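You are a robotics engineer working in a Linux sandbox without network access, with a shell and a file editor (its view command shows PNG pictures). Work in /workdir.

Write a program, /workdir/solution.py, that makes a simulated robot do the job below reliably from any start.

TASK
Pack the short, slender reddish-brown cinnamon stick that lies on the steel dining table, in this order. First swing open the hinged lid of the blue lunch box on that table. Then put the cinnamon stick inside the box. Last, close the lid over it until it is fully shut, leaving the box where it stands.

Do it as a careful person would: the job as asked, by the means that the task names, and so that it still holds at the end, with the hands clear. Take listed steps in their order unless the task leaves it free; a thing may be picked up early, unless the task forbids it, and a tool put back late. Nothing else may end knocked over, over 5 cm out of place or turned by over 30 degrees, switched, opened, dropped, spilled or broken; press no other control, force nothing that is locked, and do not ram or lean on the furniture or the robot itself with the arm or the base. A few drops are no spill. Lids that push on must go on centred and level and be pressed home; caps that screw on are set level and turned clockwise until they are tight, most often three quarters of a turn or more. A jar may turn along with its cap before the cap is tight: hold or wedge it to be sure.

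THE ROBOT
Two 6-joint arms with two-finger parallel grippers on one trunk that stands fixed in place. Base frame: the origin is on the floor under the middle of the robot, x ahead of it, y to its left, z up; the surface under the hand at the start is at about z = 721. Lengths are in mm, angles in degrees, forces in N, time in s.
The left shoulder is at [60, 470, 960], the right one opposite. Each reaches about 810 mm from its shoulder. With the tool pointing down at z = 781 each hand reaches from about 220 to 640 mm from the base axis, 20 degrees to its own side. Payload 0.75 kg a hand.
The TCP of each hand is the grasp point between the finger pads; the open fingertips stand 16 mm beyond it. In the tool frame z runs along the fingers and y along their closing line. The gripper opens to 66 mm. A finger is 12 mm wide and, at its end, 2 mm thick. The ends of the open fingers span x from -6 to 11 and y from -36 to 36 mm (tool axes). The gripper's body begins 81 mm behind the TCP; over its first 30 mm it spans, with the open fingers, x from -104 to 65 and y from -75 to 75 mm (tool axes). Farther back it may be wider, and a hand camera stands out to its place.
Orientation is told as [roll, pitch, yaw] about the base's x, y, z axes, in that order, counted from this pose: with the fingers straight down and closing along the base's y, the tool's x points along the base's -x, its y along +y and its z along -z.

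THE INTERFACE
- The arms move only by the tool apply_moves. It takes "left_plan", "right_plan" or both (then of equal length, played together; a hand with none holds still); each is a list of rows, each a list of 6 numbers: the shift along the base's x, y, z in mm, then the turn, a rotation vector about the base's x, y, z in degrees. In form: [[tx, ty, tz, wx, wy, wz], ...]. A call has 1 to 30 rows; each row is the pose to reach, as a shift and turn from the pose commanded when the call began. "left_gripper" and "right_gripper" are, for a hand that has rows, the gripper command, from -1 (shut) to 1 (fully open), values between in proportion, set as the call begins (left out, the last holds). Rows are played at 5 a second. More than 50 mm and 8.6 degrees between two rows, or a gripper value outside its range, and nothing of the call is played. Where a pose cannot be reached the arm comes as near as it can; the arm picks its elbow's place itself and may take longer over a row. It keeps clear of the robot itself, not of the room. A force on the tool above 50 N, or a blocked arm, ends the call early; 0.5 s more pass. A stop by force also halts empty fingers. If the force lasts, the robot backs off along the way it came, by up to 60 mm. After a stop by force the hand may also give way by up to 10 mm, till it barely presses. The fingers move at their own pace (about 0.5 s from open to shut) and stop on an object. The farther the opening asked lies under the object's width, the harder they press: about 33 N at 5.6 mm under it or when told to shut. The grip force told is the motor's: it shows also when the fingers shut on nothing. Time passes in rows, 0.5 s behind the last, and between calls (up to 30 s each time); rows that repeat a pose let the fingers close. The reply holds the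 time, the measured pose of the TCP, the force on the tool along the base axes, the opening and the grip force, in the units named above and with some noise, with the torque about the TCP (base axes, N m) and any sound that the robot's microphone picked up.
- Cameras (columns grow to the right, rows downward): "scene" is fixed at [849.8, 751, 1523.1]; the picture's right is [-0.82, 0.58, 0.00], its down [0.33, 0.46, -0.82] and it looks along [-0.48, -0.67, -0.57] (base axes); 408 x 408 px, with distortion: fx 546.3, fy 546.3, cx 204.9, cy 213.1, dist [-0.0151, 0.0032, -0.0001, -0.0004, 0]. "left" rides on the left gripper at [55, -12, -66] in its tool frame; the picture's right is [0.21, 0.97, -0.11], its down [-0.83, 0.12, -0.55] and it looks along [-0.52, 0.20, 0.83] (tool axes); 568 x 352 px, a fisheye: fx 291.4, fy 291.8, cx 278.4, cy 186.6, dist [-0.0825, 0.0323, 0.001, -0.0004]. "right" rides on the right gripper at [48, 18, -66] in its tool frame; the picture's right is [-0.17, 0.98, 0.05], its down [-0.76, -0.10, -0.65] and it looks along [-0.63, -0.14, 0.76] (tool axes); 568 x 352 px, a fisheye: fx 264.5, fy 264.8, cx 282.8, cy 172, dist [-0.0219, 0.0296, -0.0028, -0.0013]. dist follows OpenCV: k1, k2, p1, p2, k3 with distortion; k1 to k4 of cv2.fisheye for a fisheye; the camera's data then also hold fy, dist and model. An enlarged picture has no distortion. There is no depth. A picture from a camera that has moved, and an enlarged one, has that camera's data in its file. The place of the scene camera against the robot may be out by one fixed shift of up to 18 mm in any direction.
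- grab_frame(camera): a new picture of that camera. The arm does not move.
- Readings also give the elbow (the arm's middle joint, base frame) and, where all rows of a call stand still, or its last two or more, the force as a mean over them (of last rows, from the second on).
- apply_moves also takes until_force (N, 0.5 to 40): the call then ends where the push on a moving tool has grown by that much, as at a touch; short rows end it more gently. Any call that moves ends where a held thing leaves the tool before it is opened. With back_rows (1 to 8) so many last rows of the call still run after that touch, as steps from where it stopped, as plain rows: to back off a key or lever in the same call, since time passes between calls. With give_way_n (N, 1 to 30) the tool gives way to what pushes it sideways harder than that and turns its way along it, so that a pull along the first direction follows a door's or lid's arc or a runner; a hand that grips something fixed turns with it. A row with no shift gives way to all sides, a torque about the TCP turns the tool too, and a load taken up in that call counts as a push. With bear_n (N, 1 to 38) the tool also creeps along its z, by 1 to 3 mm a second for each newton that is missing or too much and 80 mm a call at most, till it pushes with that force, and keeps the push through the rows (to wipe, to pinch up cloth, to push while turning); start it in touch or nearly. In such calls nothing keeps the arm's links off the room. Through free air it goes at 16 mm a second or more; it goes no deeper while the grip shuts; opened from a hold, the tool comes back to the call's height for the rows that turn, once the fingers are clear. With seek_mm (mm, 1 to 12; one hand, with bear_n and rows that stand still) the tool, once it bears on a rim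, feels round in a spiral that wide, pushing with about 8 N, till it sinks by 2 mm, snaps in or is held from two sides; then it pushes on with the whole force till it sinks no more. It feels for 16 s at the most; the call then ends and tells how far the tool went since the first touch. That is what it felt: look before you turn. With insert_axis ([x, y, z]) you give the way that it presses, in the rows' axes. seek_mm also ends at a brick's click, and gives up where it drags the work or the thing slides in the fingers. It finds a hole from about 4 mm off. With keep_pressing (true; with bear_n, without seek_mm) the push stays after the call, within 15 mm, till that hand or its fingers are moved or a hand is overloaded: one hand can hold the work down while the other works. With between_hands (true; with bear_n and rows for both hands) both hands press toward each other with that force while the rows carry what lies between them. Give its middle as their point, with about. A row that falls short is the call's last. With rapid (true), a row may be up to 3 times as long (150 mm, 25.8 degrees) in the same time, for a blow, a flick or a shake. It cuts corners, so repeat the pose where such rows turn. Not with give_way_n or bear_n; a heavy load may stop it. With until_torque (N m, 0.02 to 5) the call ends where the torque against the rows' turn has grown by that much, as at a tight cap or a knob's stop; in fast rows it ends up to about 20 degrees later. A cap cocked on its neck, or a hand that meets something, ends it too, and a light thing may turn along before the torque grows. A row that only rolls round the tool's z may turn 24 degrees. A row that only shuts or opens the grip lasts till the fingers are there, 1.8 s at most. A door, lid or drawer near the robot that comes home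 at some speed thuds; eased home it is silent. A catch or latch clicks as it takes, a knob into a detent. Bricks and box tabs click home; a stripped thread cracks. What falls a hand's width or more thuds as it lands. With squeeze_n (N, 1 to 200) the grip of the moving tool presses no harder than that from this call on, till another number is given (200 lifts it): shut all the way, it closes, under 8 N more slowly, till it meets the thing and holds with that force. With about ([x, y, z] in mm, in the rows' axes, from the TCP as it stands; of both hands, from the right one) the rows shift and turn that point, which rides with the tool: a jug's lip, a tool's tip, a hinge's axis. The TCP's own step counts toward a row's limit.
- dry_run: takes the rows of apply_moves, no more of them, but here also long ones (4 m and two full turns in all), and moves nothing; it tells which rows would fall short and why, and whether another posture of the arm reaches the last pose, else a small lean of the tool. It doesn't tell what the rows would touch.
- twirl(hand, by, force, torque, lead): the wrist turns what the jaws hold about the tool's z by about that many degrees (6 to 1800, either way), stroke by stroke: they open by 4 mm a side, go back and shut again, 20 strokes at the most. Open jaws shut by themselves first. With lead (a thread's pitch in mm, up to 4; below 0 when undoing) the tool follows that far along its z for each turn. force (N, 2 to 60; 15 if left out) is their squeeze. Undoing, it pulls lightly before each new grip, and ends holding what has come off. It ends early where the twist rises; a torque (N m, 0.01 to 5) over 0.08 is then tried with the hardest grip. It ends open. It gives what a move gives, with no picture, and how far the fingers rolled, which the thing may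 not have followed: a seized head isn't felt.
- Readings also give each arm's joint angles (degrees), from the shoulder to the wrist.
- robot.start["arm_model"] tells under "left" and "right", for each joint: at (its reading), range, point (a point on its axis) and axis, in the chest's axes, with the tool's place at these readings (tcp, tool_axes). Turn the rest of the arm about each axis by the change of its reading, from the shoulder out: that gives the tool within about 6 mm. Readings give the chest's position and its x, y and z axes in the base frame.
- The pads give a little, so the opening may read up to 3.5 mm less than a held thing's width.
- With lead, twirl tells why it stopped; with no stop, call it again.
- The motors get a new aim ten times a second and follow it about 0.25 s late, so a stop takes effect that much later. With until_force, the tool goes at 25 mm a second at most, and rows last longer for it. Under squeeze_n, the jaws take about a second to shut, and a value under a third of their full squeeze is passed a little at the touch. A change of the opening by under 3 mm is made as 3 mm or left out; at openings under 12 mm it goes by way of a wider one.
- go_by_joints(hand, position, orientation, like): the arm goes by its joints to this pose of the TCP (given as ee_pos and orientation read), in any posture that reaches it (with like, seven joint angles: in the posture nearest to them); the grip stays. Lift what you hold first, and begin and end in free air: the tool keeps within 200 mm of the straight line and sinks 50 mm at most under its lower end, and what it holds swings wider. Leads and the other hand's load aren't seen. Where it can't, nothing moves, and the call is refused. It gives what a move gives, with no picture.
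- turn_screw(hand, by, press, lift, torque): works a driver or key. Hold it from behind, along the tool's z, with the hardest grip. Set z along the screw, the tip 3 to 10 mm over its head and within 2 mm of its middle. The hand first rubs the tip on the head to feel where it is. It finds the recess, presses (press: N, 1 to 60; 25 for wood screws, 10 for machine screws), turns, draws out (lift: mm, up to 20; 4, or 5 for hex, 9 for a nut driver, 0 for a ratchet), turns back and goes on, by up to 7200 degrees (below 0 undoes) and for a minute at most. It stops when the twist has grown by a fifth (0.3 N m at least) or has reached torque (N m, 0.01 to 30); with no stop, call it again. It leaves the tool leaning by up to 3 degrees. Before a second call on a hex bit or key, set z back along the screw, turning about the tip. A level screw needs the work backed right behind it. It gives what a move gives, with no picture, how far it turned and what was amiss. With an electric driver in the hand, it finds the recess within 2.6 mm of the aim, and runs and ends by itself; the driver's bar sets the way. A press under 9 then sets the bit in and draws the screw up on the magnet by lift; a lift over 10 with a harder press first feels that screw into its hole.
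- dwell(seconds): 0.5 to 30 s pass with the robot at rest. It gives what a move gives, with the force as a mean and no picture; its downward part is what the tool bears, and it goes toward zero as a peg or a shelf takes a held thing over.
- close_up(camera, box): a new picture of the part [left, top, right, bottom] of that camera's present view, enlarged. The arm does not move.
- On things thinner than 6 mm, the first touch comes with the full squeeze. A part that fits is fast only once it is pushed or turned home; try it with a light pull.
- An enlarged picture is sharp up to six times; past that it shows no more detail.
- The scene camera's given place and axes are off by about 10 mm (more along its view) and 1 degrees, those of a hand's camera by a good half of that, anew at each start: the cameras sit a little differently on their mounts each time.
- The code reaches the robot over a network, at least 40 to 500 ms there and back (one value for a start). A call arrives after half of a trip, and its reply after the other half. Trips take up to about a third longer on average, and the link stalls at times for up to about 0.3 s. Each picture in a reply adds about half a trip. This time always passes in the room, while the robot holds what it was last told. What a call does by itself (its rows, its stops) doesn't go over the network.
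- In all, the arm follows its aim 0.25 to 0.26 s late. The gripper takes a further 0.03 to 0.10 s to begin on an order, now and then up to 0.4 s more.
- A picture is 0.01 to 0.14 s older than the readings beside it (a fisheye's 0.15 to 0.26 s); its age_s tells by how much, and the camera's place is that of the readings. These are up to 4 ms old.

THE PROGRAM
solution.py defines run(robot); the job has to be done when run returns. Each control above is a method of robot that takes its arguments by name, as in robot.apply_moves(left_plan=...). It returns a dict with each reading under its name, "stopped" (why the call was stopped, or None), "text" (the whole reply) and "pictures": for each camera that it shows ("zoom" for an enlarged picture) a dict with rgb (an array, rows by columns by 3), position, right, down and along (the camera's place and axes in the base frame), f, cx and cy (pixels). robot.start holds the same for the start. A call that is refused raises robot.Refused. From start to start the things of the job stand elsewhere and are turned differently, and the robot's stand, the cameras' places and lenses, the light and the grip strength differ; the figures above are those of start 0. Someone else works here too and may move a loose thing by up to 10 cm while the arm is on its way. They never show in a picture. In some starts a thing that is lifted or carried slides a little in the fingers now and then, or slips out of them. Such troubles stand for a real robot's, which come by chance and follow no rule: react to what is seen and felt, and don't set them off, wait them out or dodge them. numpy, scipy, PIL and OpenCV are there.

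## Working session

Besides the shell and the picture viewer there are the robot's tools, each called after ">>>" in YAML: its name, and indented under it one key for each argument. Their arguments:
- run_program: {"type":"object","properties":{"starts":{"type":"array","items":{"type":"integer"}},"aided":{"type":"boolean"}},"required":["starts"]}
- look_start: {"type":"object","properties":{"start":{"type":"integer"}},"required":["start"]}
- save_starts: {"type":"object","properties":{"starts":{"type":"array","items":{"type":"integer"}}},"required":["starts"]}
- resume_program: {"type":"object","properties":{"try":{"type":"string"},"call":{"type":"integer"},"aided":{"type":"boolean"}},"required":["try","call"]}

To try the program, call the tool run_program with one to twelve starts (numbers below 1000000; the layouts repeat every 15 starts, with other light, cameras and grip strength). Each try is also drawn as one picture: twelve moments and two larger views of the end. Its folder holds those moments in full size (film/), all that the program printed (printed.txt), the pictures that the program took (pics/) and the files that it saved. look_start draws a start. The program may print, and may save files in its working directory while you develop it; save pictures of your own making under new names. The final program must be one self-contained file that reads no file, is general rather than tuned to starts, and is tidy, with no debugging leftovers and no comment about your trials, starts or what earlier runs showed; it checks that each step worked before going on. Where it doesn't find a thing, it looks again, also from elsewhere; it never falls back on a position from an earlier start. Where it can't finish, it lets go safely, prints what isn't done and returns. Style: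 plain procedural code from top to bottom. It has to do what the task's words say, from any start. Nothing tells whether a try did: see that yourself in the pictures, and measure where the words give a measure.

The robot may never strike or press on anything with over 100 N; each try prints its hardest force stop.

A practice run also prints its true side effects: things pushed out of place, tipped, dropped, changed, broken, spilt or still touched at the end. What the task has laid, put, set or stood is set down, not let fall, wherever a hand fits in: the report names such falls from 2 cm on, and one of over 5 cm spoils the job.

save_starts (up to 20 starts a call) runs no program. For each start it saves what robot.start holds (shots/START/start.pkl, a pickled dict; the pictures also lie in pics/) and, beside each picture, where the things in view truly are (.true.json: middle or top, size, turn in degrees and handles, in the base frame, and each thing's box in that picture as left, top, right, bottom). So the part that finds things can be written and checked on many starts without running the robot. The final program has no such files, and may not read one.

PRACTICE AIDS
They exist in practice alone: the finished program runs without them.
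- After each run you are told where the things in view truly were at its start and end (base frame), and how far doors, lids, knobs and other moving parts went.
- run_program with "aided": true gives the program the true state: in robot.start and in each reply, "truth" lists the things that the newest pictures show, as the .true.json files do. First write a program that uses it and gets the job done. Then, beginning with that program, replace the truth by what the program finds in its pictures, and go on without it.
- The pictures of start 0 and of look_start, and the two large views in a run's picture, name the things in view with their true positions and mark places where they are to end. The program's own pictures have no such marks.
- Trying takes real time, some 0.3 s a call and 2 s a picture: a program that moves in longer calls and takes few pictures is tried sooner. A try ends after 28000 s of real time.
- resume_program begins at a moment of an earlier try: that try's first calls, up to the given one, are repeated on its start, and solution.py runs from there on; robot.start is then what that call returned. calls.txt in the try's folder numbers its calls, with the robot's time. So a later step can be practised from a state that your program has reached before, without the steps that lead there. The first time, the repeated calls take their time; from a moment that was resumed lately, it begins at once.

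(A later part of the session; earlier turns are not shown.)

```bash
cd /workdir && wc -l src/*.py && cat build.sh && cat src/a_head.py src/b_move.py
```

```text
  199 src/a_head.py
  275 src/b_move.py
  320 src/c_see.py
   59 src/d_stick.py
  732 src/e_task.py
 1585 total
#!/bin/bash
# usage: build.sh [experiment.py] | build.sh final
cd /workdir
if [ "$1" = final ]; then cat src/*.py | grep -v '#D$' > solution.py; else cat src/*.py $1 dev.py > solution.py; fi
python3 lint.py
"""Open the lunch box, lay the cinnamon stick in it and press the lid shut.

The box is light and its catch is stiff. So one hand backs the box up from behind while the
other sets one fingertip on the body's rim, the other under the lid's lip, and twists. It props
the lid up, and the first hand swings it with its open fingers as a fork.
Lengths are in mm, angles in degrees, forces in N.
"""
from contextlib import suppress
from functools import lru_cache
from itertools import compress, groupby, product
from types import SimpleNamespace

import cv2
import numpy as np
from scipy.optimize import least_squares
from scipy.spatial import ConvexHull
from scipy.spatial.distance import cdist
from scipy.spatial.transform import Rotation

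X, Y, Z = np.eye(3)
SIDE = {"left": 1, "right": -1}
OTHER = {"left": "right", "right": "left"}
S = SimpleNamespace()  # the robot, its last readings, the arms' aims and what is known of the room


class Setback(Exception):
    """A step did not work."""


# ---------------------------------------------------------------- geometry

def unit(v):
    return v / (np.linalg.norm(v, axis=-1, keepdims=True) + 1e-12)


def rot(axis, degrees=1.0):
    return cv2.Rodrigues(np.radians(degrees) * np.asarray(axis, float))[0]


def turn_between(first, second):
    return Rotation.from_matrix(second @ first.T).as_rotvec(degrees=True)


def heading(v):
    return np.degrees(np.arctan2(v[1], v[0]))


def pointing(azimuth, dip, roll=0.0):
    """Tool axes for fingers that point along an azimuth and dip below level."""
    return rot(Z, azimuth) @ rot(Y, 90 + dip) @ rot(Z, roll)


def raised(place, height, back=0.0):
    """A pose lifted, and drawn back along the fingers."""
    return place[0] + Z * height - place[1] @ Z * back, place[1]


def corners(xs, ys, zs):
    return np.array(list(product(xs, ys, zs)), float)


def ring(half_length, half_width, radius, z):
    t = np.linspace(0, np.pi / 2, 7)
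    arc = np.c_[half_length + radius * (np.cos(t) - 1), half_width + radius * (np.sin(t) - 1), 0 * t + z]
    return np.concatenate([arc * [a, b, 1] for a in (1, -1) for b in (1, -1)])


def bar(xs, y, z, radius):
    return np.array([[x, y + radius * np.cos(t), z + radius * np.sin(t)]
                     for x in xs for t in np.arange(10) * np.pi / 5])


def finger(side, opening):
    """Corners of one finger in the tool frame; the first four are its tip."""
    shape = np.array([[-1.25, -1.5, 16], [8.05, -1.5, 16], [-1.25, .95, 16], [8.05, .95, 16],
                      [-11.8, 1.25, -14], [18, 1.25, -14], [-8, 13.9, -14], [13.95, 13.9, -14],
                      [-26, 5, -55], [30, 5, -50], [-20, 28, -45], [23, 28, -42],
                      [-26, 5, -80], [26, 5, -80], [-26, 28, -80], [26, 28, -80]])
    return (shape + Y * opening / 2) * [1, side, 1]


def finger_edges(opening):
    fingers = np.array([finger(1, opening), finger(-1, opening)])
    return np.linspace(fingers[:, :-4], fingers[:, 4:], 30).reshape(-1, 3)


# The lunch box's proportions as convex parts, for a length of 200. Its front faces -y.
BODY = np.r_[ring(90.2, 58, 18.7, 0), ring(94.5, 60.3, 23, 3.2), ring(100, 65.8, 25.1, 40.8)]
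LID = np.r_[ring(98.3, 63.3, 24, 41), ring(100, 65.8, 25.1, 43.9), ring(97.2, 63, 22.3, 64.3),
            ring(94.1, 59.9, 19.2, 67.4), ring(74.5, 40.3, 8, 68.5)]
LIP = np.r_[bar((-31.7, 31.7), -67.4, 47.4, 4.1), bar((-31.7, 31.7), -64, 47.4, 4.1)]
FLAP = np.r_[corners((-22.8, 22.8), (-63.2, -65.7), [22]), corners((-22.8, 22.8), (-65.8, -68.3), [41])]
KNUCKLE = bar((37.3, 74.2), 66.7, 40.3, 3.8)
HINGE = np.array([0, 67.5, 42.6])
BODY_FACES, LID_FACES = (np.unique(ConvexHull(p).equations.round(3), axis=0) for p in (BODY, LID))
AJAR, LID_OPEN = 1.3, 105.0
FRICTION_RADIUS = 95  # how far from its middle the sliding box rubs on the table

# One estimate holds the box (x, y, table height, yaw, scale, lid angle), the scene camera's
# error, and each arm's joint errors: a lasting part, and one that changes with the posture.
BOX, SCENE = np.arange(6), np.arange(6, 12)
LASTING = {"left": np.arange(12, 18), "right": np.arange(18, 24)}
PASSING = {"left": np.arange(24, 30), "right": np.arange(30, 36)}
BOX_SPREAD = [40, 40, 8, 10, .08, .5]
SCENE_SPREAD = [9, 9, 9, .7, .7, .7]
LASTING_SPREAD = [1.2, 1.2, 1.5, 3, 2, 3]
PASSING_SPREAD = [.15, .2, .25, .5, .5, .5]


def swung(points, lid):
    return (points - HINGE) @ rot(X, -lid).T + HINGE


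def from_box(points, box):
    return box[4] * np.asarray(points, float) @ rot(Z, box[3]).T + box[:3]


def box_shift(first, second):
    """How far two places of the box lie apart; a turn counts too."""
    return np.linalg.norm((first[:4] - second[:4]) * [1, 1, 0, 1.5])


def box_parts(box):
    parts = BODY, swung(LID, box[5]), swung(LIP, box[5]), KNUCKLE, KNUCKLE * [-1, 1, 1]
    return [from_box(part, box) for part in parts]


def box_gap(points, box):
    """How far points of the base frame lie from the box's hollow body and from its lid."""
    local = (points - box[:3]) @ rot(Z, box[3]) / box[4]
    body = local @ BODY_FACES[:, :3].T + BODY_FACES[:, 3]
    body = np.maximum(body.max(1), -3 - body[:, BODY_FACES[:, 2] < .9].max(1))
    lid = (swung(local, -box[5]) @ LID_FACES[:, :3].T + LID_FACES[:, 3]).max(1)
    return np.minimum(body, lid) * box[4]


# ---------------------------------------------------------------- arms

UPPER_ARM, FOREARM, HAND, BEND = 305.9, 299.8, 199.85, 11.24


def shoulder(hand):
    return np.array([60, 470 * SIDE[hand], 960.0])


def links(hand, q):
    """Elbow, wrist and tool axes for six joint angles."""
    side = SIDE[hand]
    waist = rot(Z, -side * q[0])
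    elbow = shoulder(hand) + waist @ rot(Y, q[1] + BEND) @ Z * UPPER_ARM
    fore = waist @ rot(Y, q[1] + q[2])
    axes = fore @ rot(Z, -side * q[3]) @ rot(Y, q[4]) @ rot(Z, -side * q[5])
    return elbow, elbow + fore @ Z * FOREARM, axes


def forward(hand, q):
    _, wrist, axes = links(hand, q)
    return wrist + axes @ Z * HAND, axes


def inverse(hand, position, axes, bend=1):
    """Joint angles for a pose, with the wrist bent one way (1) or the other (-1). None where it is too far."""
    side = SIDE[hand]
    wrist = position - axes @ Z * HAND - shoulder(hand)
    far = np.linalg.norm(wrist)
    if not 100 < far < UPPER_ARM + FOREARM:
        return None
    lift = np.arccos((UPPER_ARM ** 2 + far ** 2 - FOREARM ** 2) / (2 * UPPER_ARM * far))
    fold = np.arccos((UPPER_ARM ** 2 + FOREARM ** 2 - far ** 2) / (2 * UPPER_ARM * FOREARM))
    q1 = np.degrees(np.arccos(wrist[2] / far) - lift) - BEND
    q2 = 180 - np.degrees(fold) + BEND
    m = (rot(Z, heading(wrist)) @ rot(Y, q1 + q2)).T @ axes
    return np.array([-side * heading(wrist), q1, q2, -side * heading(bend * m[:, 2]),
                     bend * np.degrees(np.arccos(np.clip(m[2, 2], -1, 1))), -side * heading(bend * m[2] * [-1, 1, 1])])


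def read_pose(hand):
    turn = Rotation.from_euler("xyz", S.last[hand + "_orientation"], degrees=True).as_matrix()
    return np.array(S.last[hand + "_ee_pos"], float), turn @ np.diag([-1.0, 1, -1])


def read_joints(hand):
    told = np.delete(S.last[hand + "_joint angles"], 2)
    finer = inverse(hand, *read_pose(hand), np.sign(told[4]))
    return finer if finer is not None and np.abs(finer - told).max() < 2 else told


def joint_error(hand):
    return S.known[LASTING[hand]] + S.known[PASSING[hand]]


def joints(hand):
    return read_joints(hand) + joint_error(hand)


def pose(hand):
    return forward(hand, joints(hand))


# ---------------------------------------------------------------- planning

LOWEST, HIGHEST = np.array([-170, -95, 22, -168, -100, -170]), np.array([170, 68, 165, 168, 122, 170])
PALM = np.r_[corners((-30, 30), (-75, -38, 0, 38, 75), (-81, -111)), corners((-104, -65), (-25, 25), (-81, -120)),
             corners((40, 65), (-28, 28), (-50, -80))]
TRUNK_EDGE = 183, 835  # x and z


def arm_balls(hand, q, opening):
    """Middles and radii of balls that cover an arm. The first 16 are the fingers' ends."""
    elbow, wrist, axes = links(hand, q)
    fingers = np.stack([finger(1, opening), finger(-1, opening)], 1).reshape(-1, 3)
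    tool = np.r_[fingers, PALM, [[0, 0, -135], [0, 0, -165]]]
    along = np.linspace(0, 1, 8)[:, None]
    middles = np.r_[(tool + Z * HAND) @ axes.T + wrist, wrist + (elbow - wrist) * along]
    return middles, np.r_[np.zeros(len(tool) - 2), np.full(10, 38)]


def gap_between(first, second):
    return (cdist(first[0], second[0]) - first[1][:, None] - second[1]).min() - 25


def trunk_gap(middles, radii):
    return ((middles[:, [0, 2]] - TRUNK_EDGE).max(1) - radii).min()


def clearance(hand, q, opening, box, beside=None, working=False):
    """The least gap from an arm to the box, the table, low things on it, the trunk and the balls beside it.

    The fingers' ends of a working hand count only against the trunk, which the robot avoids by its readings."""
    balls = arm_balls(hand, q, opening)
    trunk = trunk_gap(*balls)
    if trunk < 50:
        trunk = min(trunk, trunk_gap(*arm_balls(hand, q - joint_error(hand), opening)))
    middles, radii = (part[16 * working:] for part in balls)
    aside = np.linalg.norm(middles[:, :2] - box[:2], axis=1) - 210
    gaps = [box_gap(middles, box), middles[:, 2] - box[2]]
    if S.stick is not None:
        aside = np.minimum(aside, np.linalg.norm(middles[:, :2] - S.stick.mean(0)[:2], axis=1) - 90)
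        gaps.append(cdist(middles, np.linspace(*S.stick, 5)).min(1) - 12)
    gaps.append(np.maximum(middles[:, 2] - box[2] - 60, -aside))
    gap = min((np.min(gaps, 0) - radii).min(), trunk)
    return gap if beside is None else min(gap, gap_between(balls, beside))


def leeway(hand, q):
    """By how many degrees the joints stay within their ranges, and the wrist away from straight."""
    told = q - joint_error(hand)
    return min((told - LOWEST).min(), (HIGHEST - told).min(), abs(told[4]) - 10)


def tightness(hand, path):
    return max(0, 15 - min(leeway(hand, q) for q in path))


def solve(hand, poses, bend, margin=0.0):
    """Joint angles along a run of poses, or None where the arm cannot follow it."""
    path = []
    for position, axes in poses:
        q = inverse(hand, position, axes, bend)
        if q is None or leeway(hand, q) < margin or path and np.abs(q - path[-1]).max() > 70:
            return None
        path.append(q)
    return path


def workable(hand, poses, opening, box, room):
    """Joint angles for a run of working poses that leave so much room, with the better bend of the wrist; or None."""
    paths = [path for path in (solve(hand, poses, bend) for bend in (1, -1)) if path]
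    if paths and all(clearance(hand, q, opening, box, working=True) > room for q in paths[0]):
        return max(paths, key=lambda path: min(leeway(hand, q) for q in path))
    return None


def whim():
    """A random part of a plan's cost. It grows with each setback, so that other plans get their turn."""
    return S.dice.uniform(0, 3 + 6 * S.setbacks)


def ranked(plans):
    return sorted(plans, key=lambda plan: plan.cost)


def cheapest(plans, goal):
    plan = min(plans, key=lambda plan: plan.cost, default=None)
    if not plan:
        raise Setback("no arm reaches " + goal)
    note('PLAN', goal, brief(plan)) #D
    return plan


def balls_now(hand):
    return arm_balls(hand, joints(hand), S.last[hand + "_opening"])


def stepped(hand, stations, step=28):
    """Joint angles through the stations, close enough together to be rows."""
    path = []
    for a, b in zip(stations, stations[1:]):
        poses = [forward(hand, q) for q in np.linspace(a, b, 7)]
        count = 6 * max(max(np.linalg.norm(p - o) / step, np.linalg.norm(turn_between(r, s)) / 5)
                        for (p, r), (o, s) in zip(poses, poses[1:]))
        path += list(np.linspace(a, b, int(max(count, np.abs(b - a).max() / 7)) + 2)[1:])
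    return path


def route(hand, goal, opening):
    """A free way by the joints: straight if that is clear, else over two raised stations."""
    start, beside, dice = joints(hand), balls_now(OTHER[hand]), np.random.default_rng(0)
    ends = [(q, clearance(hand, q, opening, S.known[BOX], beside)) for q in (start, goal)]

    def free(q):
        need = min(42 - attempt / 80, *(gap - 2 + .5 * np.abs(q - end).max() for end, gap in ends))
        return clearance(hand, q, opening, S.known[BOX], beside) > need

    for attempt in range(1500):
        detours = [q - np.eye(6)[1] * dice.uniform(0, 15 + attempt / 30) + dice.normal(0, 1 + attempt / 50, 6)
                   for q in (start, goal) if attempt]
        if all(leeway(hand, q) > 0 and free(q) for q in detours):
            path = stepped(hand, [start, *detours, goal])
            if all(map(free, path)):
                return path
    raise Setback("no free way for the %s arm" % hand)


# ---------------------------------------------------------------- moving

PLAY = np.array([.18, 1, .42, .3, .25, .1])  # how far each joint trails its aim
STIFFNESS = np.array([2.6, 4, 4, 1.3, 1.5, .3])  # N m for each degree
TIP = np.array([3.4, 0, 16])


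def strain(hand, q, force, at=TIP):
    """How far the joints must be aimed past q for a point of the tool to push with a force."""
    points = [position + axes @ at for position, axes in (forward(hand, q + d) for d in np.eye(7, 6) * .01)]
    return (points[:6] - points[6]) @ force / np.radians(10) / STIFFNESS


def come_to_rest(hand, lead):
    """Take the joints as they stand for the aim that has been reached. This also takes up the arm's sag."""
    S.aim[hand], S.lead[hand], S.sent[hand] = read_joints(hand), lead, read_joints(hand) + lead


def take_reply(reply):
    S.last = reply
    S.touched |= any(box_gap(balls_now(hand)[0], S.known).min() < 10 for hand in SIDE)
    if reply["stopped"]:
        for hand in SIDE:
            come_to_rest(hand, np.zeros(6))
        raise Setback(reply["stopped"])


def play(paths, strains=None, opening=None, **options):
    """Play joint paths, one for each hand named."""
    before = {hand: read_joints(hand) for hand in paths}
    for hand, path in paths.items():
        origin, axes = forward(hand, S.sent[hand])
        rows = options[hand + "_plan"] = []
        for k, q in enumerate(path - joint_error(hand)):
            S.lead[hand] = (S.lead[hand] + (10 * (q - S.aim[hand])).clip(-PLAY, PLAY)).clip(-PLAY, PLAY)
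            S.aim[hand], S.sent[hand] = q, q + S.lead[hand] + (strains[hand][k] if strains else 0)
            position, turned = forward(hand, S.sent[hand])
            rows.append(np.r_[position - origin, turn_between(axes, turned)].tolist())
        if opening is not None:
            options[hand + "_gripper"] = opening / 33 - 1
    take_reply(S.robot.apply_moves(**options))
    for hand in () if strains else paths:
        now = read_joints(hand)
        come_to_rest(hand, np.where(np.abs(now - before[hand]) > .15, np.sign(S.lead[hand]) * PLAY,
                                    np.clip(S.sent[hand] - now, -PLAY, PLAY)))


def follow(hand, path, opening=None, rows=24):
    """Play a path in legs of so many rows, each from where the joints have got to."""
    while path:
        path = stepped(hand, [joints(hand), path[0]]) + path[1:]
        leg, path = path[:rows], path[rows:]
        play({hand: leg + leg[-1:]}, opening=opening)


def bear_down(hand, path, forces):
    play({hand: path}, {hand: [strain(hand, q, -Z * force) for q, force in zip(path, forces)]})


def grip(hand, opening, squeeze=200):
    play({hand: [joints(hand)] * (4 if opening else 12)}, opening=opening, squeeze_n=squeeze)


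def travel(hand, goal, opening=None):
    """Go to a posture through free air. Rows cannot steer the wrist through straight; its joints can."""
    error = joint_error(hand)
    path = [joints(hand)] + route(hand, goal, S.last[hand + "_opening"] if opening is None else opening)
    for k, (bent, leg) in enumerate(groupby(path, lambda q: np.sign(int((q - error)[4] / 9)))):
        leg = list(leg)
        if bent and k:
            position, axes = forward(hand, leg[0] - error)
            angles = Rotation.from_matrix(axes * [-1, 1, -1]).as_euler("xyz", degrees=True)
            take_reply(S.robot.go_by_joints(hand=hand, position=position.tolist(), orientation=angles.tolist(),
                                            like=np.insert(leg[0] - error, 2, 0).tolist()))
            come_to_rest(hand, S.lead[hand])
        if bent:
            follow(hand, leg, opening, 14)


def line(start, end, step):
    turn = turn_between(start[1], end[1])
    count = int(max(np.linalg.norm(end[0] - start[0]) / step, np.linalg.norm(turn) / 4)) + 2
    return [(start[0] + (end[0] - start[0]) * f, rot(turn * f) @ start[1]) for f in np.arange(1, count + 1) / count]


def reach(hand, poses):
    path = solve(hand, poses, np.sign(read_joints(hand)[4]), -6)
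    if path is None:
        raise Setback("the %s arm cannot reach that far" % hand)
    return path


def glide(hand, position, axes, step=8, opening=None):
    """Move the tool along a straight line."""
    follow(hand, reach(hand, line(pose(hand), (position, axes), step)), opening)


def settle(hand, position, axes):
    """Glide to a pose in free air, and make up for what the soft joints leave over."""
    for _ in range(3):
        glide(hand, position, axes)
        miss = np.linalg.norm(pose(hand)[0] - position)
        if miss < 2 and np.linalg.norm(turn_between(pose(hand)[1], axes)) < 1.5:
            break
    if miss > 15:
        raise Setback("the %s hand does not get to its place" % hand)


def load(hand):
    return S.last[hand + "_force"][2]


def nudge(hand, spot, rise):
    """Aim the tool a little higher or lower. The wrist, which has the least friction, keeps it over the spot."""
    position, axes = forward(hand, S.aim[hand] + joint_error(hand))
    aside = (spot - pose(hand)[0]) * [.5, .5, 0]
    aim = position + aside + rise * Z, rot(np.degrees(np.cross(axes @ Z, aside)) / HAND) @ axes
    bear_down(hand, reach(hand, [aim] * 2), [0, 0])


def touch_down(hand, spot):
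    """Lower the tool over a spot until it is felt to bear on something."""
    free = np.clip(load(hand), 7, 15)
    for _ in np.arange(S.known[2] - 15, pose(hand)[0][2], 2):
        nudge(hand, spot, -2)
        if load(hand) > free + 5:
            break


def ease_off(hand, force):
    """Take all but this force off a tool that bears on something."""
    spot = pose(hand)[0]
    for _ in range(15):
        if load(hand) > force:
            nudge(hand, spot, min(1 + (load(hand) - force) / 2, 4))
    come_to_rest(hand, np.zeros(6))


def park(hand):
    goal = inverse(hand, np.array([330, 340 * SIDE[hand], 1060]), pointing(0, 90))
    if np.abs(goal - joints(hand)).max() > 10:
        travel(hand, goal)


def stand_clear(_=None):
    for hand in SIDE:
        park(hand)
    return True
```

```bash
cd /workdir && cat src/e_task.py
```

```text
# ---------------------------------------------------------------- looking round

LATCHED = {0: .3}
PLAIN = .75  # so much of the box's outline matches in a plain view


def gaze(hand, target, azimuth, dip, distance):
    """A view of a point from a hand's camera, as nearly along the given direction as the arm allows."""
    park(OTHER[hand])
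    now, beside, choices = joints(hand), balls_now(OTHER[hand]), []
    for turn, steeper, roll, farther in product(range(-180, 180, 20), (-15, 0, 15), range(0, 360, 45), (-30, 0, 80, 200)):
        sight = pointing(azimuth + turn, dip + steeper, roll)
        axes = sight @ rot(Y, 26)
        q = inverse(hand, target - sight @ Z * (distance + farther) - axes @ [52, 0, -66], axes)
        if q is not None and leeway(hand, q) > 5 and q[2] > 38:
            choices.append((abs(turn) + abs(steeper) + abs(farther) / 2 + np.abs(q - now).sum() / 20, q))
    for _, q in sorted(choices, key=lambda choice: choice[0]):
        if clearance(hand, q, 66, S.known[BOX], beside) > 35:
            travel(hand, q, 66)
            return take_view(hand)
    raise Setback("the %s hand finds no place to look from" % hand)


def nearer_hand(point):
    return "left" if point[1] > 0 else "right"


def start_estimate(box):
    S.known = np.r_[box, np.zeros(30)]
    S.spread = np.diag(np.square(BOX_SPREAD + SCENE_SPREAD + LASTING_SPREAD * 2 + PASSING_SPREAD * 2))


def overviews():
    """Views of the whole table, with the arms here and there."""
    yield take_view("scene")
    stand_clear()
    yield take_view("scene")
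    for hand, side in SIDE.items():
        yield gaze(hand, np.array([460, 100 * side, S.known[2]]), -30 * side, 60, 420)


def survey(_):
    """Find the box and which way it faces, and learn how the cameras and arms truly stand."""
    start_estimate(S.known[BOX])
    if not any(adopt(box_fits(view, LATCHED, 0, 75)) for view in overviews()):
        raise Setback("the lunch box was not found")
    note('scene', box_err()) #D
    stand_clear()
    middle = from_box([0, 0, 35], S.known)
    views = [zoom_view(take_view("scene"), middle, 170)]
    for hand in SIDE:
        own, azimuth = [take_view(hand)], heading(middle - shoulder(hand))
        across = (S.known[3] - azimuth) % 180 - 90
        for turn, dip in ((across, 35), (across - 80 * np.sign(across), 45), (across / 2, 75)):
            own.append(gaze(hand, middle, azimuth + turn, dip, 250))
        S.seat[hand] = seat_camera(own)
        note('seat', hand, S.seat[hand]) #D
        views += own[1:]
    start_estimate(S.known[BOX])
    votes = [front_evidence(view) for view in views if adopt(box_fits(view, LATCHED, 0, 75)) and view["camera"] in SIDE]
    note('votes', np.array(votes)) #D
    facing = unit(S.known[:2]) @ rot(Z, S.known[3])[:2, 1]
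    S.known[3] += 180 * (sum(votes) + 2 * facing < 0)
    start_estimate(S.known[BOX])
    matched = [view["camera"] for view in views if adopt([fit_box(view, S.known[BOX], 0, .3, 40)])]
    note('fit', matched, box_err(), joint_error('left'), joint_error('right')) #D
    if min(map(matched.count, SIDE)) < 2:
        raise Setback("the lunch box was not seen plainly")
    S.home = S.known[BOX]
    find_stick(views[1:])
    return True


def find_stick(views):
    """Place the stick where two views from different sides show one; look round until they do."""
    stand_clear()
    views, sightings, S.stick = [take_view("scene")] + views, [], None
    places = [np.array([x, y * side, S.known[2]]) for x, y in ((320, 80), (320, 200), (480, 100), (480, 260))
              for side in (1, -1)] * 2
    for _ in range(24):
        if not views and places:
            place = places.pop(0)
            views = [gaze(nearer_hand(place), place, S.dice.uniform(-60, 60), 65, 320)]
        if not views:
            break
        view = views.pop(0)
        for ends in sticks_in(view):
            sight = unit(ends.mean(0) - camera_pose(view)[0])
            for other, other_sight in sightings:
                parallel = abs(unit(ends[1] - ends[0]) @ unit(other[1] - other[0])) > .95
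                if parallel and np.linalg.norm((ends - other).mean(0)) < 40 and sight @ other_sight < .95:
                    S.stick = ends
                    note('stick', stick_err()) #D
                    return
            sightings.append((ends, sight))
            places.insert(0, ends.mean(0))
    raise Setback("the cinnamon stick was not found")


def refit_box(view, lids):
    """Bring the estimate up to date from a new view. A box that others have moved belongs where it stands now."""
    before = S.known[BOX]
    match = adopt(box_fits(view, lids, 8 if S.touched else 1))
    note('check', view['camera'], bool(match), float(match), box_err(), view['camera'] in SIDE and joint_error(view['camera'])) #D
    if box_shift(before, S.known) > 20 and not S.touched:
        S.home += S.known[BOX] - before
    S.touched &= match < PLAIN
    return match


def likely_lids(view):
    score = likeness(view, blue_mask(view))
    best = max((AJAR, 15, 30, 45, 60, 80, LID_OPEN), key=lambda lid: score(np.r_[S.known[:5], lid]))
    return {best: 12, AJAR: 3, LID_OPEN: 2}


def look_at_lid():
    """Look at the box from its front until there is no doubt. Tells by how much its lid is open: 0 if it is latched."""
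    first, match = nearer_hand(from_box([0, -200, 0], S.known)), 0
    for hand, (turn, dip, distance) in product((first, OTHER[first]), ((0, 35, 270), (25, 35, 290), (-35, 45, 360))):
        before, earlier = S.known[BOX], match
        view = gaze(hand, from_box([0, 0, 45 + before[5] / 3], before), before[3] + 90 + turn, dip, distance)
        match = refit_box(view, likely_lids(view))
        sure = match > PLAIN and abs(S.known[5] - AJAR) > .6
        if box_shift(before, S.known) < 15 and (sure or match and earlier):
            note('LID', S.known[5], true_box()[5]) #D
            S.known[5] *= S.known[5] > AJAR
            return S.known[5]
    raise Setback("the lunch box is out of sight")


def approach(hand, start):
    """Go to the posture that a piece of work starts from, and make sure that the box is still in its place."""
    travel(hand, start, 66)
    before = S.known[BOX]
    if not refit_box(take_view(hand), {before[5]: .3 + before[5] / 60}):
        raise Setback("the %s hand does not see the box" % hand)
    if box_shift(before, S.known) > 20:
        raise Setback("the box has been moved")
    return S.known[BOX]


# ---------------------------------------------------------------- pressing and pushing with shut fingers

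def touching(box, spot, axes):
    """The pose that sets the fingertips on a spot of the box; the spot and the axes are in its frame."""
    axes = rot(Z, box[3]) @ axes
    return from_box(spot, box) - axes @ TIP, axes


def press_plans(box, spot):
    for hand, azimuth, dip, roll in product(SIDE, range(0, 360, 20), (85, 70, 55, 40), (0, 180)):
        axes = pointing(azimuth, dip, roll)
        place = touching(box, spot, axes)
        path = workable(hand, [raised(place, 40, 40), place, raised(place, 40)], 0, box, 10)
        if path:
            cost = 1.5 * tightness(hand, path) - dip / 2 + whim()
            yield SimpleNamespace(cost=cost, hand=hand, axes=axes, start=path[0])


def press_shut():
    """Press on the lid over its catch, harder and harder, until that clicks. Tells whether it did."""
    spot = [0, -46, 72]
    plan = cheapest(press_plans(S.known[BOX], spot), "the lid's top")
    park(OTHER[plan.hand])
    place = touching(approach(plan.hand, plan.start), spot, plan.axes)
    glide(plan.hand, *raised(place, 30), opening=0)
    settle(plan.hand, *raised(place, 10))
    still, force, clicked = reach(plan.hand, [place]), 0, False
    while force < 40 and not clicked:
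        force += 4
        bear_down(plan.hand, still * 2, [force - 2, force])
        clicked = "click" in S.last["text"]
    note('PRESS', force) #D
    bear_down(plan.hand, still * 5, np.linspace(force, 0, 5))
    glide(plan.hand, *raised(place, 40))
    return clicked


@lru_cache(None)
def wall_touches():
    """Ways for shut fingers to meet the middle of the lid's rear wall, in the box's frame.

    The contact is a point of the tool; the slope tells how steeply it bears down."""
    edges, touches = finger_edges(2), []
    skews = np.unique(np.outer((1, -1), (0, 25, 45, 60, 70, 80, 90, 110, 135, 165)))
    for skew, dip, roll in product(skews, (28, 42, 56, 80), range(0, 360, 90)):
        axes = pointing(skew - 90, dip, roll)
        x, y, z = ((edges - TIP) @ axes.T + Z * 51).T
        depths, higher = (np.interp(z + lift, LID[6::28, 2], LID[6::28, 1], right=-99) - y for lift in (0, 8))
        k, slope = depths.argmax(), np.degrees(np.arctan((depths.max() - higher.max()) / 8))
        touches.append(SimpleNamespace(tip=np.array([-x[k] / 2, depths[k], 51]), axes=axes, contact=edges[k], slope=slope,
                                       cost=slope + abs(x[k]) / 2 + abs(skew) / 10 + abs(dip - 40) / 5))
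        touches[-1].how = int(skew), dip, roll, round(x[k]), round(slope) #D
    return ranked(touch for touch in touches if touch.slope < 72)


def at_wall(box, touch, along, gap=0, wall=0):
    """The pose of a touch so far along a wall. The walls count in quarter turns from the rear one."""
    turn = rot(Z, 90 * wall)
    return touching(box, turn @ (touch.tip + [along, gap + 34 * (wall % 2), 0]), turn @ touch.axes)


def off_stick(box):
    return S.stick is None or box_gap(S.stick, box).min() > 25


def pushes(box, goal, wall, along):
    """Pushes on one spot of a wall that bring the shut box nearer a place and keep it off the stick.

    The box goes square to that wall, and turns where the push misses its middle."""
    frame = rot(Z, box[3] + 90 * wall)
    for distance in range(8, 150, 4):
        turn = -along * distance / (along ** 2 + FRICTION_RADIUS ** 2)
        place = box + np.r_[frame @ [turn / 2, -1, 0] * (distance + turn * along), np.degrees(turn), 0, 0]
        if box_shift(place, goal) < box_shift(box, goal) - 4 and abs(turn) < .27 and off_stick(place):
            cost = 4 * box_shift(place, goal) + 2 * abs(place[3] - goal[3])
            yield SimpleNamespace(cost=cost, wall=wall, along=along, shift=-distance * frame @ Y, place=place)


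def push_plans(box, goal):
    """The best way to push the box toward a place, for each spot on its walls."""
    for wall, lever in product(range(4), (0, -.5, .5, -1, 1)):
        along = lever * (60, 32)[wall % 2]
        choices, plans = ranked(pushes(box, goal, wall, along)), []
        for touch, hand in product(wall_touches(), SIDE):
            if not choices or len(plans) > 20:
                break
            start, (position, axes) = (at_wall(box, touch, along, gap, wall) for gap in (11, 0))
            path = workable(hand, [raised(start, 35, 25), start], 0, box, 3)
            for push in choices if path else ():
                end = position + push.shift, axes
                if solve(hand, [start, end, raised(end, 45)], np.sign(path[0][4]), 2):
                    cost = push.cost + touch.cost + 2 * tightness(hand, path) + whim()
                    plans.append(SimpleNamespace(cost=cost, hand=hand, touch=touch, push=push, start=path[0]))
                    break
        yield from ranked(plans)[:1]


def push_routes(box, goal):
    """First pushes toward a place. Their cost takes in the push that has to follow."""
    for plan in push_plans(box, goal):
        plan.cost += min([0] + [25 + sequel.cost - plan.push.cost for sequel in push_plans(plan.push.place, goal)])
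        yield plan


def push_box(goal):
    before = S.known[BOX]
    plan = cheapest(push_routes(before, goal), "the box's wall")
    hand, push = plan.hand, plan.push
    note('GOAL', (goal - before)[[0, 1, 3]], push.wall, push.along, (push.place - before)[[0, 1, 3]], plan.touch.how) #D
    park(OTHER[hand])
    box = approach(hand, plan.start)
    start, (position, axes) = (at_wall(box, plan.touch, push.along, gap, push.wall) for gap in (11, 0))
    glide(hand, *raised(start, 30), opening=0)
    settle(hand, *start)
    glide(hand, position + push.shift, axes, 4)
    S.known[BOX], S.touched = box + push.place - before, True
    glide(hand, start[0] + push.shift + Z * 45, axes)


# ---------------------------------------------------------------- the catch

CLAW, CLAW_OPENING, LIP_END = np.array([-1.25, 0, 16]), 32, 33


def prising(box, end, dip, twist, push):
    """The pose that sets the fingertips' upper corners either side of one end of the lip."""
    inward = rot(Z, box[3]) @ Y
    axes = rot(inward, -end * twist) @ pointing(heading(inward), dip)
    return from_box([end * LIP_END, -66.8, 41.5], box) + inward * push - axes @ CLAW, axes


def catch_plans(box):
    """Ways for the two arms to take the box between them."""
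    touches = [touch for touch in wall_touches() if touch.cost < 39]
    for (front, rear), end in product(OTHER.items(), (1, -1)):
        for dip in (45, 50, 40, 55):
            poses = [prising(box, end, dip, *stage) for stage in ((28, -20), (28, 3), (8, 3), (-15, 3))]
            ahead = workable(front, [raised(poses[0], 25, 35), *poses], CLAW_OPENING, box, -4)
            if ahead:
                break
        for touch, aside in product(touches, (0, 12)) if ahead else ():
            along = end * (LIP_END + aside)
            poses = [raised(at_wall(box, touch, along, 12), 35, 25), at_wall(box, touch, along)]
            behind = workable(rear, poses, 0, box, 0)
            if behind:
                cost = touch.cost + abs(dip - 46) + (aside + tightness(front, ahead) + tightness(rear, behind)) / 2
                yield SimpleNamespace(cost=cost + whim(), front=front, end=end, dip=dip, touch=touch, along=along,
                                      starts={front: ahead[0], rear: behind[0]})


def release_catch(plan):
    """Squeeze the box between the hands, harder with each try, and twist the claw until the catch gives."""
    squeeze, S.catch_tries = min(14 + 3 * S.catch_tries, 20), S.catch_tries + 1
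    front, rear, claw, stop = plan.front, OTHER[plan.front], (plan.end, plan.dip), (plan.touch, plan.along)
    park(front)
    approach(rear, plan.starts[rear])
    box = approach(front, plan.starts[front])
    glide(rear, *raised(at_wall(box, *stop, 12), 30), opening=0)
    settle(rear, *at_wall(box, *stop, 7))
    glide(rear, *at_wall(box, *stop), 3)
    glide(front, *prising(box, *claw, 28, -20), opening=CLAW_OPENING)
    settle(front, *prising(box, *claw, 28, -9))
    glide(front, *prising(box, *claw, 28, 3), 3)
    inward = rot(Z, box[3]) @ unit(np.array([plan.along - plan.end * LIP_END, 130, 0]))
    held = reach(rear, [at_wall(box, *stop)])
    holds = {front: SimpleNamespace(way=inward, down=.1, contact=CLAW, lowest=np.inf),
             rear: SimpleNamespace(way=-inward, down=.3, contact=plan.touch.contact, lowest=0)}

    def bear(twists, forces):
        """Squeeze the box and twist the claw. A hand that is borne upward presses down the harder."""
< truncated lines 313-374 >
            for shut, wide in slants:
                fork = SimpleNamespace(hand=hand, spot=spot, lower=lower, shut=shut, wide=wide, gaps=swing.gaps)
                poses = [forking(box, fork, *stage) for stage in swing.stages]
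                path = solve(hand, compress([raised(poses[0], 10, 40), *poses, raised(poses[-1], 10, 40)], part), bend)
                if path and all(clearance(hand, q, 66, np.r_[box[:5], lid], None, True) > 5 for q, lid in zip(path, lids[part])):
                    askew = np.abs([shut[0] / 2, wide[0] / 2, shut[1] - swing.shut_tilts[0], wide[1] - swing.wide_tilts[0]])
                    fork.path, fork.cost = path, askew.sum() / 2 + tightness(hand, path) + whim()
                    forks.append(fork)
            return ranked(forks)[:4]

        shuts, wides = (list(product((0, -20, 20, -40, 40), tilts)) for tilts in (swing.shut_tilts, swing.wide_tilts))
        shuts = [fork.shut for fork in best_forks(product(shuts, wides[:1]), lids == lids.min())]
        wides = [fork.wide for fork in best_forks(product(shuts[:1], wides), lids == lids.max())]
        plans += best_forks(product(shuts, wides), lids > 0)
    return plans


def raising_plans(box):
    """Ways for one hand to prop the lid up by its lip while the other sets its fork on the rim."""
    plans = []
    for prop, fork in product(swing_plans(box, PROPPING), swing_plans(box, RAISING)):
        if prop.hand != fork.hand and all(gap_between(arm_balls(prop.hand, p, 66), arm_balls(fork.hand, q, 66)) > 5
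                                          for p, q in product(prop.path, fork.path[:4])):
            plans.append(SimpleNamespace(cost=prop.cost + fork.cost, prop=prop, fork=fork))
    return plans


def swing_lid(box, fork, stages):
    for first, second in zip(stages, stages[1:]):
        steps = np.linspace(first, second, int(np.abs(np.subtract(first, second)).max() / 2.5) + 3)[1:]
        opening = 66 if first[0] == second[0] else fork_gap(fork, second[0])
        follow(fork.hand, reach(fork.hand, [forking(box, fork, *step) for step in steps]), opening)
        S.known[5] = second[0]
    if stages[-1][1] < 0:
        glide(fork.hand, *raised(pose(fork.hand), 10, 40))


def raise_lid(plan):
    prop, fork = plan.prop, plan.fork
    park(prop.hand)
    approach(fork.hand, fork.path[0])
    propped = approach(prop.hand, prop.path[0])
    settle(prop.hand, *forking(propped, prop, *PROPPING.stages[0]))
    swing_lid(propped, prop, PROPPING.stages[:-1])
    if not refit_box(take_view(fork.hand), {22: 8, AJAR: 3}) or S.known[5] < 14:
        swing_lid(propped, prop, PROPPING.stages[-2::-1])
        raise Setback("the lid did not come up")
    box = S.known[BOX]
    stages = from_angle(RAISING, min(box[5] - 5, 28)).stages
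    settle(fork.hand, *forking(box, fork, *stages[0]))
    swing_lid(box, fork, stages[:3])
    swing_lid(propped, prop, PROPPING.stages[-2:])
    park(prop.hand)
    swing_lid(box, fork, stages[2:])


def fork_lid(swing):
    fork = cheapest(swing_plans(S.known[BOX], swing), "the lid's rim")
    park(OTHER[fork.hand])
    box = approach(fork.hand, fork.path[0])
    settle(fork.hand, *forking(box, fork, *swing.stages[0]))
    swing_lid(box, fork, swing.stages)


# ---------------------------------------------------------------- the stick

FLOOR_SPOTS = corners((0, -25, 25, -50, 50), (0, -12), [4])
PINCH = np.array([3.4, 0, 10])  # where the stick's axis lies between the fingers
SQUEEZE = 5


def pinching(point, azimuth, lean, sway):
    """The pose that holds a stick lying along an azimuth. The hand leans along the stick and sways round it."""
    axes = rot(rot(Z, azimuth) @ X, sway) @ pointing(azimuth, 90 - lean)
    return point - axes @ PINCH, axes


def pinch_gap(sway):
    """The opening to go down with. A swayed hand meets the table with its lower finger first."""
    return 36 - abs(sway) / 2.5


def sighting(place, distance):
    """A pose drawn back along its camera's line of sight."""
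    return place[0] + place[1] @ [.55, 0, -1] * distance, place[1]


def holding(hand):
    return 5 < S.last[hand + "_opening"] < 15


def laying(box, spot, turn, lean, sway):
    return pinching(from_box(spot, box), box[3] + turn, lean, sway)


def plan_laying(hand, box, lean, spots, start):
    """The best way to lay down, on one of these spots, a stick that was taken with this lean; or None."""
    ways = []
    for spot, turn, slope, sway in product(spots, range(0, 360, 30), (0, -12, 12, -24, 24), (0, -12, 12, -25, 25)):
        lay = spot + Z * (STICK_RADIUS + abs(slope) / 2.5), turn, lean + slope, sway
        place = laying(box, *lay)
        path = solve(hand, [raised(place, 60), place], 1, 2)
        if path:
            cost = np.linalg.norm(spot - spots[0]) / 10 + abs(slope) / 2 + abs(sway) / 3 + np.abs(path[0] - start).max() / 30
            ways.append((cost + tightness(hand, path), lay, path))
    return next((way[:2] for way in sorted(ways, key=lambda way: way[0])
                 if all(clearance(hand, q, 28, box, None, True) > 12 for q in np.linspace(*way[2], 4))), None)


def fingers_clear(place, opening, box):
    return box_gap(place[0] + finger_edges(opening) @ place[1].T, box).min() > 7


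def packing_plans(box, stick, spots):
    """For each hand that can do it, the best way to take the stick up and lay it on one of these spots."""
    plans = []
    for hand in SIDE:
        takes = {}
        for flip, lean, sway in product((0, 180), range(-40, 41, 10), (0, -12, 12, -22, 22)):
            place = pinching(stick.mean(0), heading(stick[1] - stick[0]) + flip, lean, sway)
            poses = sighting(place, 90), sighting(place, 45), place, raised(place, 65)
            path = solve(hand, poses, 1, 2)
            if (path and all(fingers_clear(*stage, box) for stage in zip(poses, (66, 66, pinch_gap(sway), 12)))
                    and all(clearance(hand, q, 50, box, working=True) > 6 for q in path)):
                cost = abs(lean) / 2 + abs(sway) + tightness(hand, path) + whim()
                takes.setdefault(lean, []).append((cost, (flip, lean, sway), path[0]))
        for cost, take, start in sorted(map(min, takes.values())):
            way = plan_laying(hand, box, take[1], spots, start)
            if way:
                plans.append(SimpleNamespace(cost=cost + way[0], hand=hand, take=take, start=start, lay=way[1]))
                break
    return plans


def handover_spots(box):
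    """Spots on the table clear of the box (in its frame) that both arms reach best."""
    spots = corners(range(280, 521, 30), range(-60, 61, 20), [box[2]])
    spots = spots[np.minimum(box_gap(spots + Z * 30, box), box_gap(spots + Z * 150, box) - 30) > 55]
    spots = sorted(spots, key=lambda spot: max(np.linalg.norm(spot - shoulder(hand)) for hand in SIDE))
    return [(spot - box[:3]) @ rot(Z, box[3]) / box[4] for spot in spots[:4]]


def stick_plans(box):
    """Ways to lay the stick in the box; else ways to lay it where the other hand can take it there."""
    def helps(plan):
        stick = from_box(plan.lay[0] + np.outer([-25, 25], rot(Z, plan.lay[1]) @ X), box)
        return packing_plans(box, stick, FLOOR_SPOTS)

    return (packing_plans(box, S.stick, FLOOR_SPOTS)
            or [plan for spot in handover_spots(box) for plan in packing_plans(box, S.stick, [spot]) if helps(plan)])


def aim_at_stick(plan):
    """Look at the stick afresh. Tells the pose that takes it."""
    planned, (flip, lean, sway) = S.stick, plan.take
    S.stick = min(sticks_in(take_view(plan.hand)), key=lambda ends: np.linalg.norm((ends - planned).mean(0)), default=None)
    if S.stick is None:
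        raise Setback("the stick is not where it was")
    S.stick = S.stick[::1 if (S.stick[1] - S.stick[0]) @ (planned[1] - planned[0]) > 0 else -1]
    note('stick', stick_err()) #D
    if np.linalg.norm(S.stick - planned, axis=1).max() > 22:
        raise Setback("the stick lies elsewhere now")
    return pinching(S.stick.mean(0), heading(S.stick[1] - S.stick[0]) + flip, lean, sway)


def pinch(hand):
    """Take hold of the stick, which dents easily. The fingers shut in steps: one is to end just within its width."""
    poised = np.linalg.norm(S.stick[1] - S.stick[0]) / SLENDERNESS + 4
    ease_off(hand, 3)
    for force in (0, -2, -4, -6):
        grip(hand, 24)
        grip(hand, poised)
        if S.last[hand + "_finger_force"] > 1.5:
            ease_off(hand, force)
        elif abs(S.last[hand + "_opening"] - poised) < .5:
            break
    grip(hand, 0, SQUEEZE)


def take_stick(plan):
    hand = plan.hand
    travel(hand, plan.start, 66)
    glide(hand, *sighting(aim_at_stick(plan), 45))
    place = aim_at_stick(plan)
    grip(hand, pinch_gap(plan.take[2]))
    settle(hand, *raised(place, 18))
    touch_down(hand, place[0])
    pinch(hand)
    glide(hand, *raised(pose(hand), 25), 4)
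    if not holding(hand):
        raise Setback("the fingers missed the stick")


def carry(hand, place):
    """Take the stick to a pose at that pose's height, round the box where its lid is in the way."""
    box, goal = S.known[BOX], inverse(hand, *place)
    glide(hand, *raised(pose(hand), place[0][2] - pose(hand)[0][2]))
    halfway = forward(hand, (joints(hand) + goal) / 2)
    for point in [halfway[0], *from_box(corners((-150, 150), (-10, -70, -130), [0]), box)]:
        station = solve(hand, [(np.r_[point[:2], place[0][2]], halfway[1])], 1)
        path = station and stepped(hand, [joints(hand), *station, goal], 14)
        if path and all(clearance(hand, q, 12, box) > 6 for q in path):
            return follow(hand, path)
    return travel(hand, goal)


def set_down(hand):
    touch_down(hand, pose(hand)[0])
    ease_off(hand, 0)
    grip(hand, 28, SQUEEZE)
    glide(hand, *raised(pose(hand), 60))
    grip(hand, 66)


def lay_stick(plan):
    hand, before = plan.hand, S.known[BOX]
    for camera in ("scene", OTHER[hand]):
        if refit_box(take_view(camera), {before[5]: 2, AJAR: 3}):
            break
    if box_shift(before, S.known) > 20 or S.known[5] < 90:
        raise Setback("the box no longer stands open in its place")
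    place = laying(before, *plan.lay)
    carry(hand, raised(place, 60))
    settle(hand, *raised(place, 18))
    set_down(hand)


def look_inside():
    """Look into the open box. Tells whether the stick lies there."""
    middle = from_box([0, 0, 10], S.known)
    view = gaze(nearer_hand(middle), middle, S.known[3] + 90, 75, 240)
    return refit_box(view, {LID_OPEN: 2}) and stick_in_box(view)


# ---------------------------------------------------------------- the job

def within_reach(box):
    """Whether the hands can swing the lid both ways and lay the stick in, with the box in this place."""
    return ((S.stick is None or stick_plans(np.r_[box[:5], LID_OPEN]))
            and swing_plans(box, LOWERING) and raising_plans(box))


def roomier_place(box):
    """The place nearest its own at which the hands get at the box, even after a push that strays a little."""
    strays = [side * stray for stray in np.diag([7, 7, 0, 3, 0, 0])[[3, 0, 1]] for side in (1, -1)]
    for distance, turn, azimuth in product(range(10, 150, 10), (0, -1, 1), range(0, 360, 30)):
        place = S.home + np.r_[distance * rot(Z, S.home[3] + azimuth) @ X, turn * min(distance / 3.5, 12), 0, 0]
        beyond = place + (place - S.home) * 6 / distance
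        if (box_shift(box, place) > 12 and off_stick(place)
                and (box[5] or all(any(catch_plans(place + stray)) for stray in strays))
                and any(push_plans(box, place)) and within_reach(place)
                and (distance < 20 or any(plan.cost < 130 for plan in push_routes(beyond, S.home)))):
            return place
    raise Setback("the arms cannot get at both sides of the box")


def open_lid(_):
    lid = look_at_lid()
    box = S.known[BOX]
    if lid > 90:
        return True
    if lid > 30:
        fork_lid(from_angle(RAISING, lid - 5))
    elif lid and within_reach(box):
        raise_lid(cheapest(raising_plans(box), "the lid's rim"))
    elif not lid and any(catch_plans(box)) and within_reach(box):
        release_catch(cheapest(catch_plans(box), "the catch"))
    else:
        push_box(roomier_place(box))
    return False


def pack_stick(attempt):
    """Where the open box bars the way to the stick, its lid is lowered, so that open_lid finds it a better place."""
    if S.stick is None and S.known[5] > 90 and look_inside():
        return True
    if attempt and not open_lid(attempt):
        return False
    if S.stick is None:
        find_stick([])
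    plans = stick_plans(S.known[BOX])
    if not plans:
        fork_lid(LOWERING)
        return False
    plan = cheapest(plans, "the stick")
    park(OTHER[plan.hand])
    take_stick(plan)
    S.stick = None
    lay_stick(plan)
    return False


def close_lid(_):
    lid = look_at_lid()
    if lid > 30:
        fork_lid(from_angle(LOWERING, lid))
        return False
    clicked = press_shut()
    return look_at_lid() <= 2 * AJAR * clicked


def return_box(attempt):
    if box_shift(S.known, S.home) <= 15 + 3 * attempt:
        return True
    push_box(S.home)
    if look_at_lid():
        press_shut()
    return False


def let_go():
    """Set down what a hand holds, and draw both hands back from the work."""
    for hand in SIDE:
        with suppress(Setback, S.robot.Refused):
            if holding(hand):
                S.stick = None
                set_down(hand)
        with suppress(Setback, S.robot.Refused):
            if clearance(hand, joints(hand), S.last[hand + "_opening"], S.known[BOX]) < 20:
                glide(hand, *raised(pose(hand), 0, 45), 5)
            if not holding(hand):
                grip(hand, None)


def carry_out(step, attempts):
    """Repeat a step, which looks and then acts, until it sees that its work is done."""
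    S.setbacks = 0
    for attempt in range(attempts):
        try:
            if step(attempt):
                return True
        except (Setback, S.robot.Refused) as trouble:
            print("Setback:", trouble)
            note('SETBACK', step.__name__, trouble) #D
            S.setbacks += 1
            let_go()
    return False


def begin(robot):
    S.robot, S.last, S.dice = robot, robot.start, np.random.default_rng(0)
    S.stick, S.touched, S.catch_tries = None, False, 0
    S.seat, S.aim, S.lead, S.sent = dict.fromkeys(SIDE, np.zeros(6)), {}, {}, {}
    start_estimate([450, 0, 721, 0, 1.05, 0])
    for hand in SIDE:
        come_to_rest(hand, np.zeros(6))


def run(robot):
    begin(robot)
    steps = [("find the box and the stick", survey, 3), ("open the lid", open_lid, 20),
             ("lay the stick in the box", pack_stick, 20), ("shut the lid", close_lid, 8),
             ("leave the box in its place", return_box, 9)]
    while steps and carry_out(*steps[0][1:]):
        print("Done:", steps.pop(0)[0])
    for name, _, _ in steps:
        print("Not done:", name)
    carry_out(stand_clear, 3)
```

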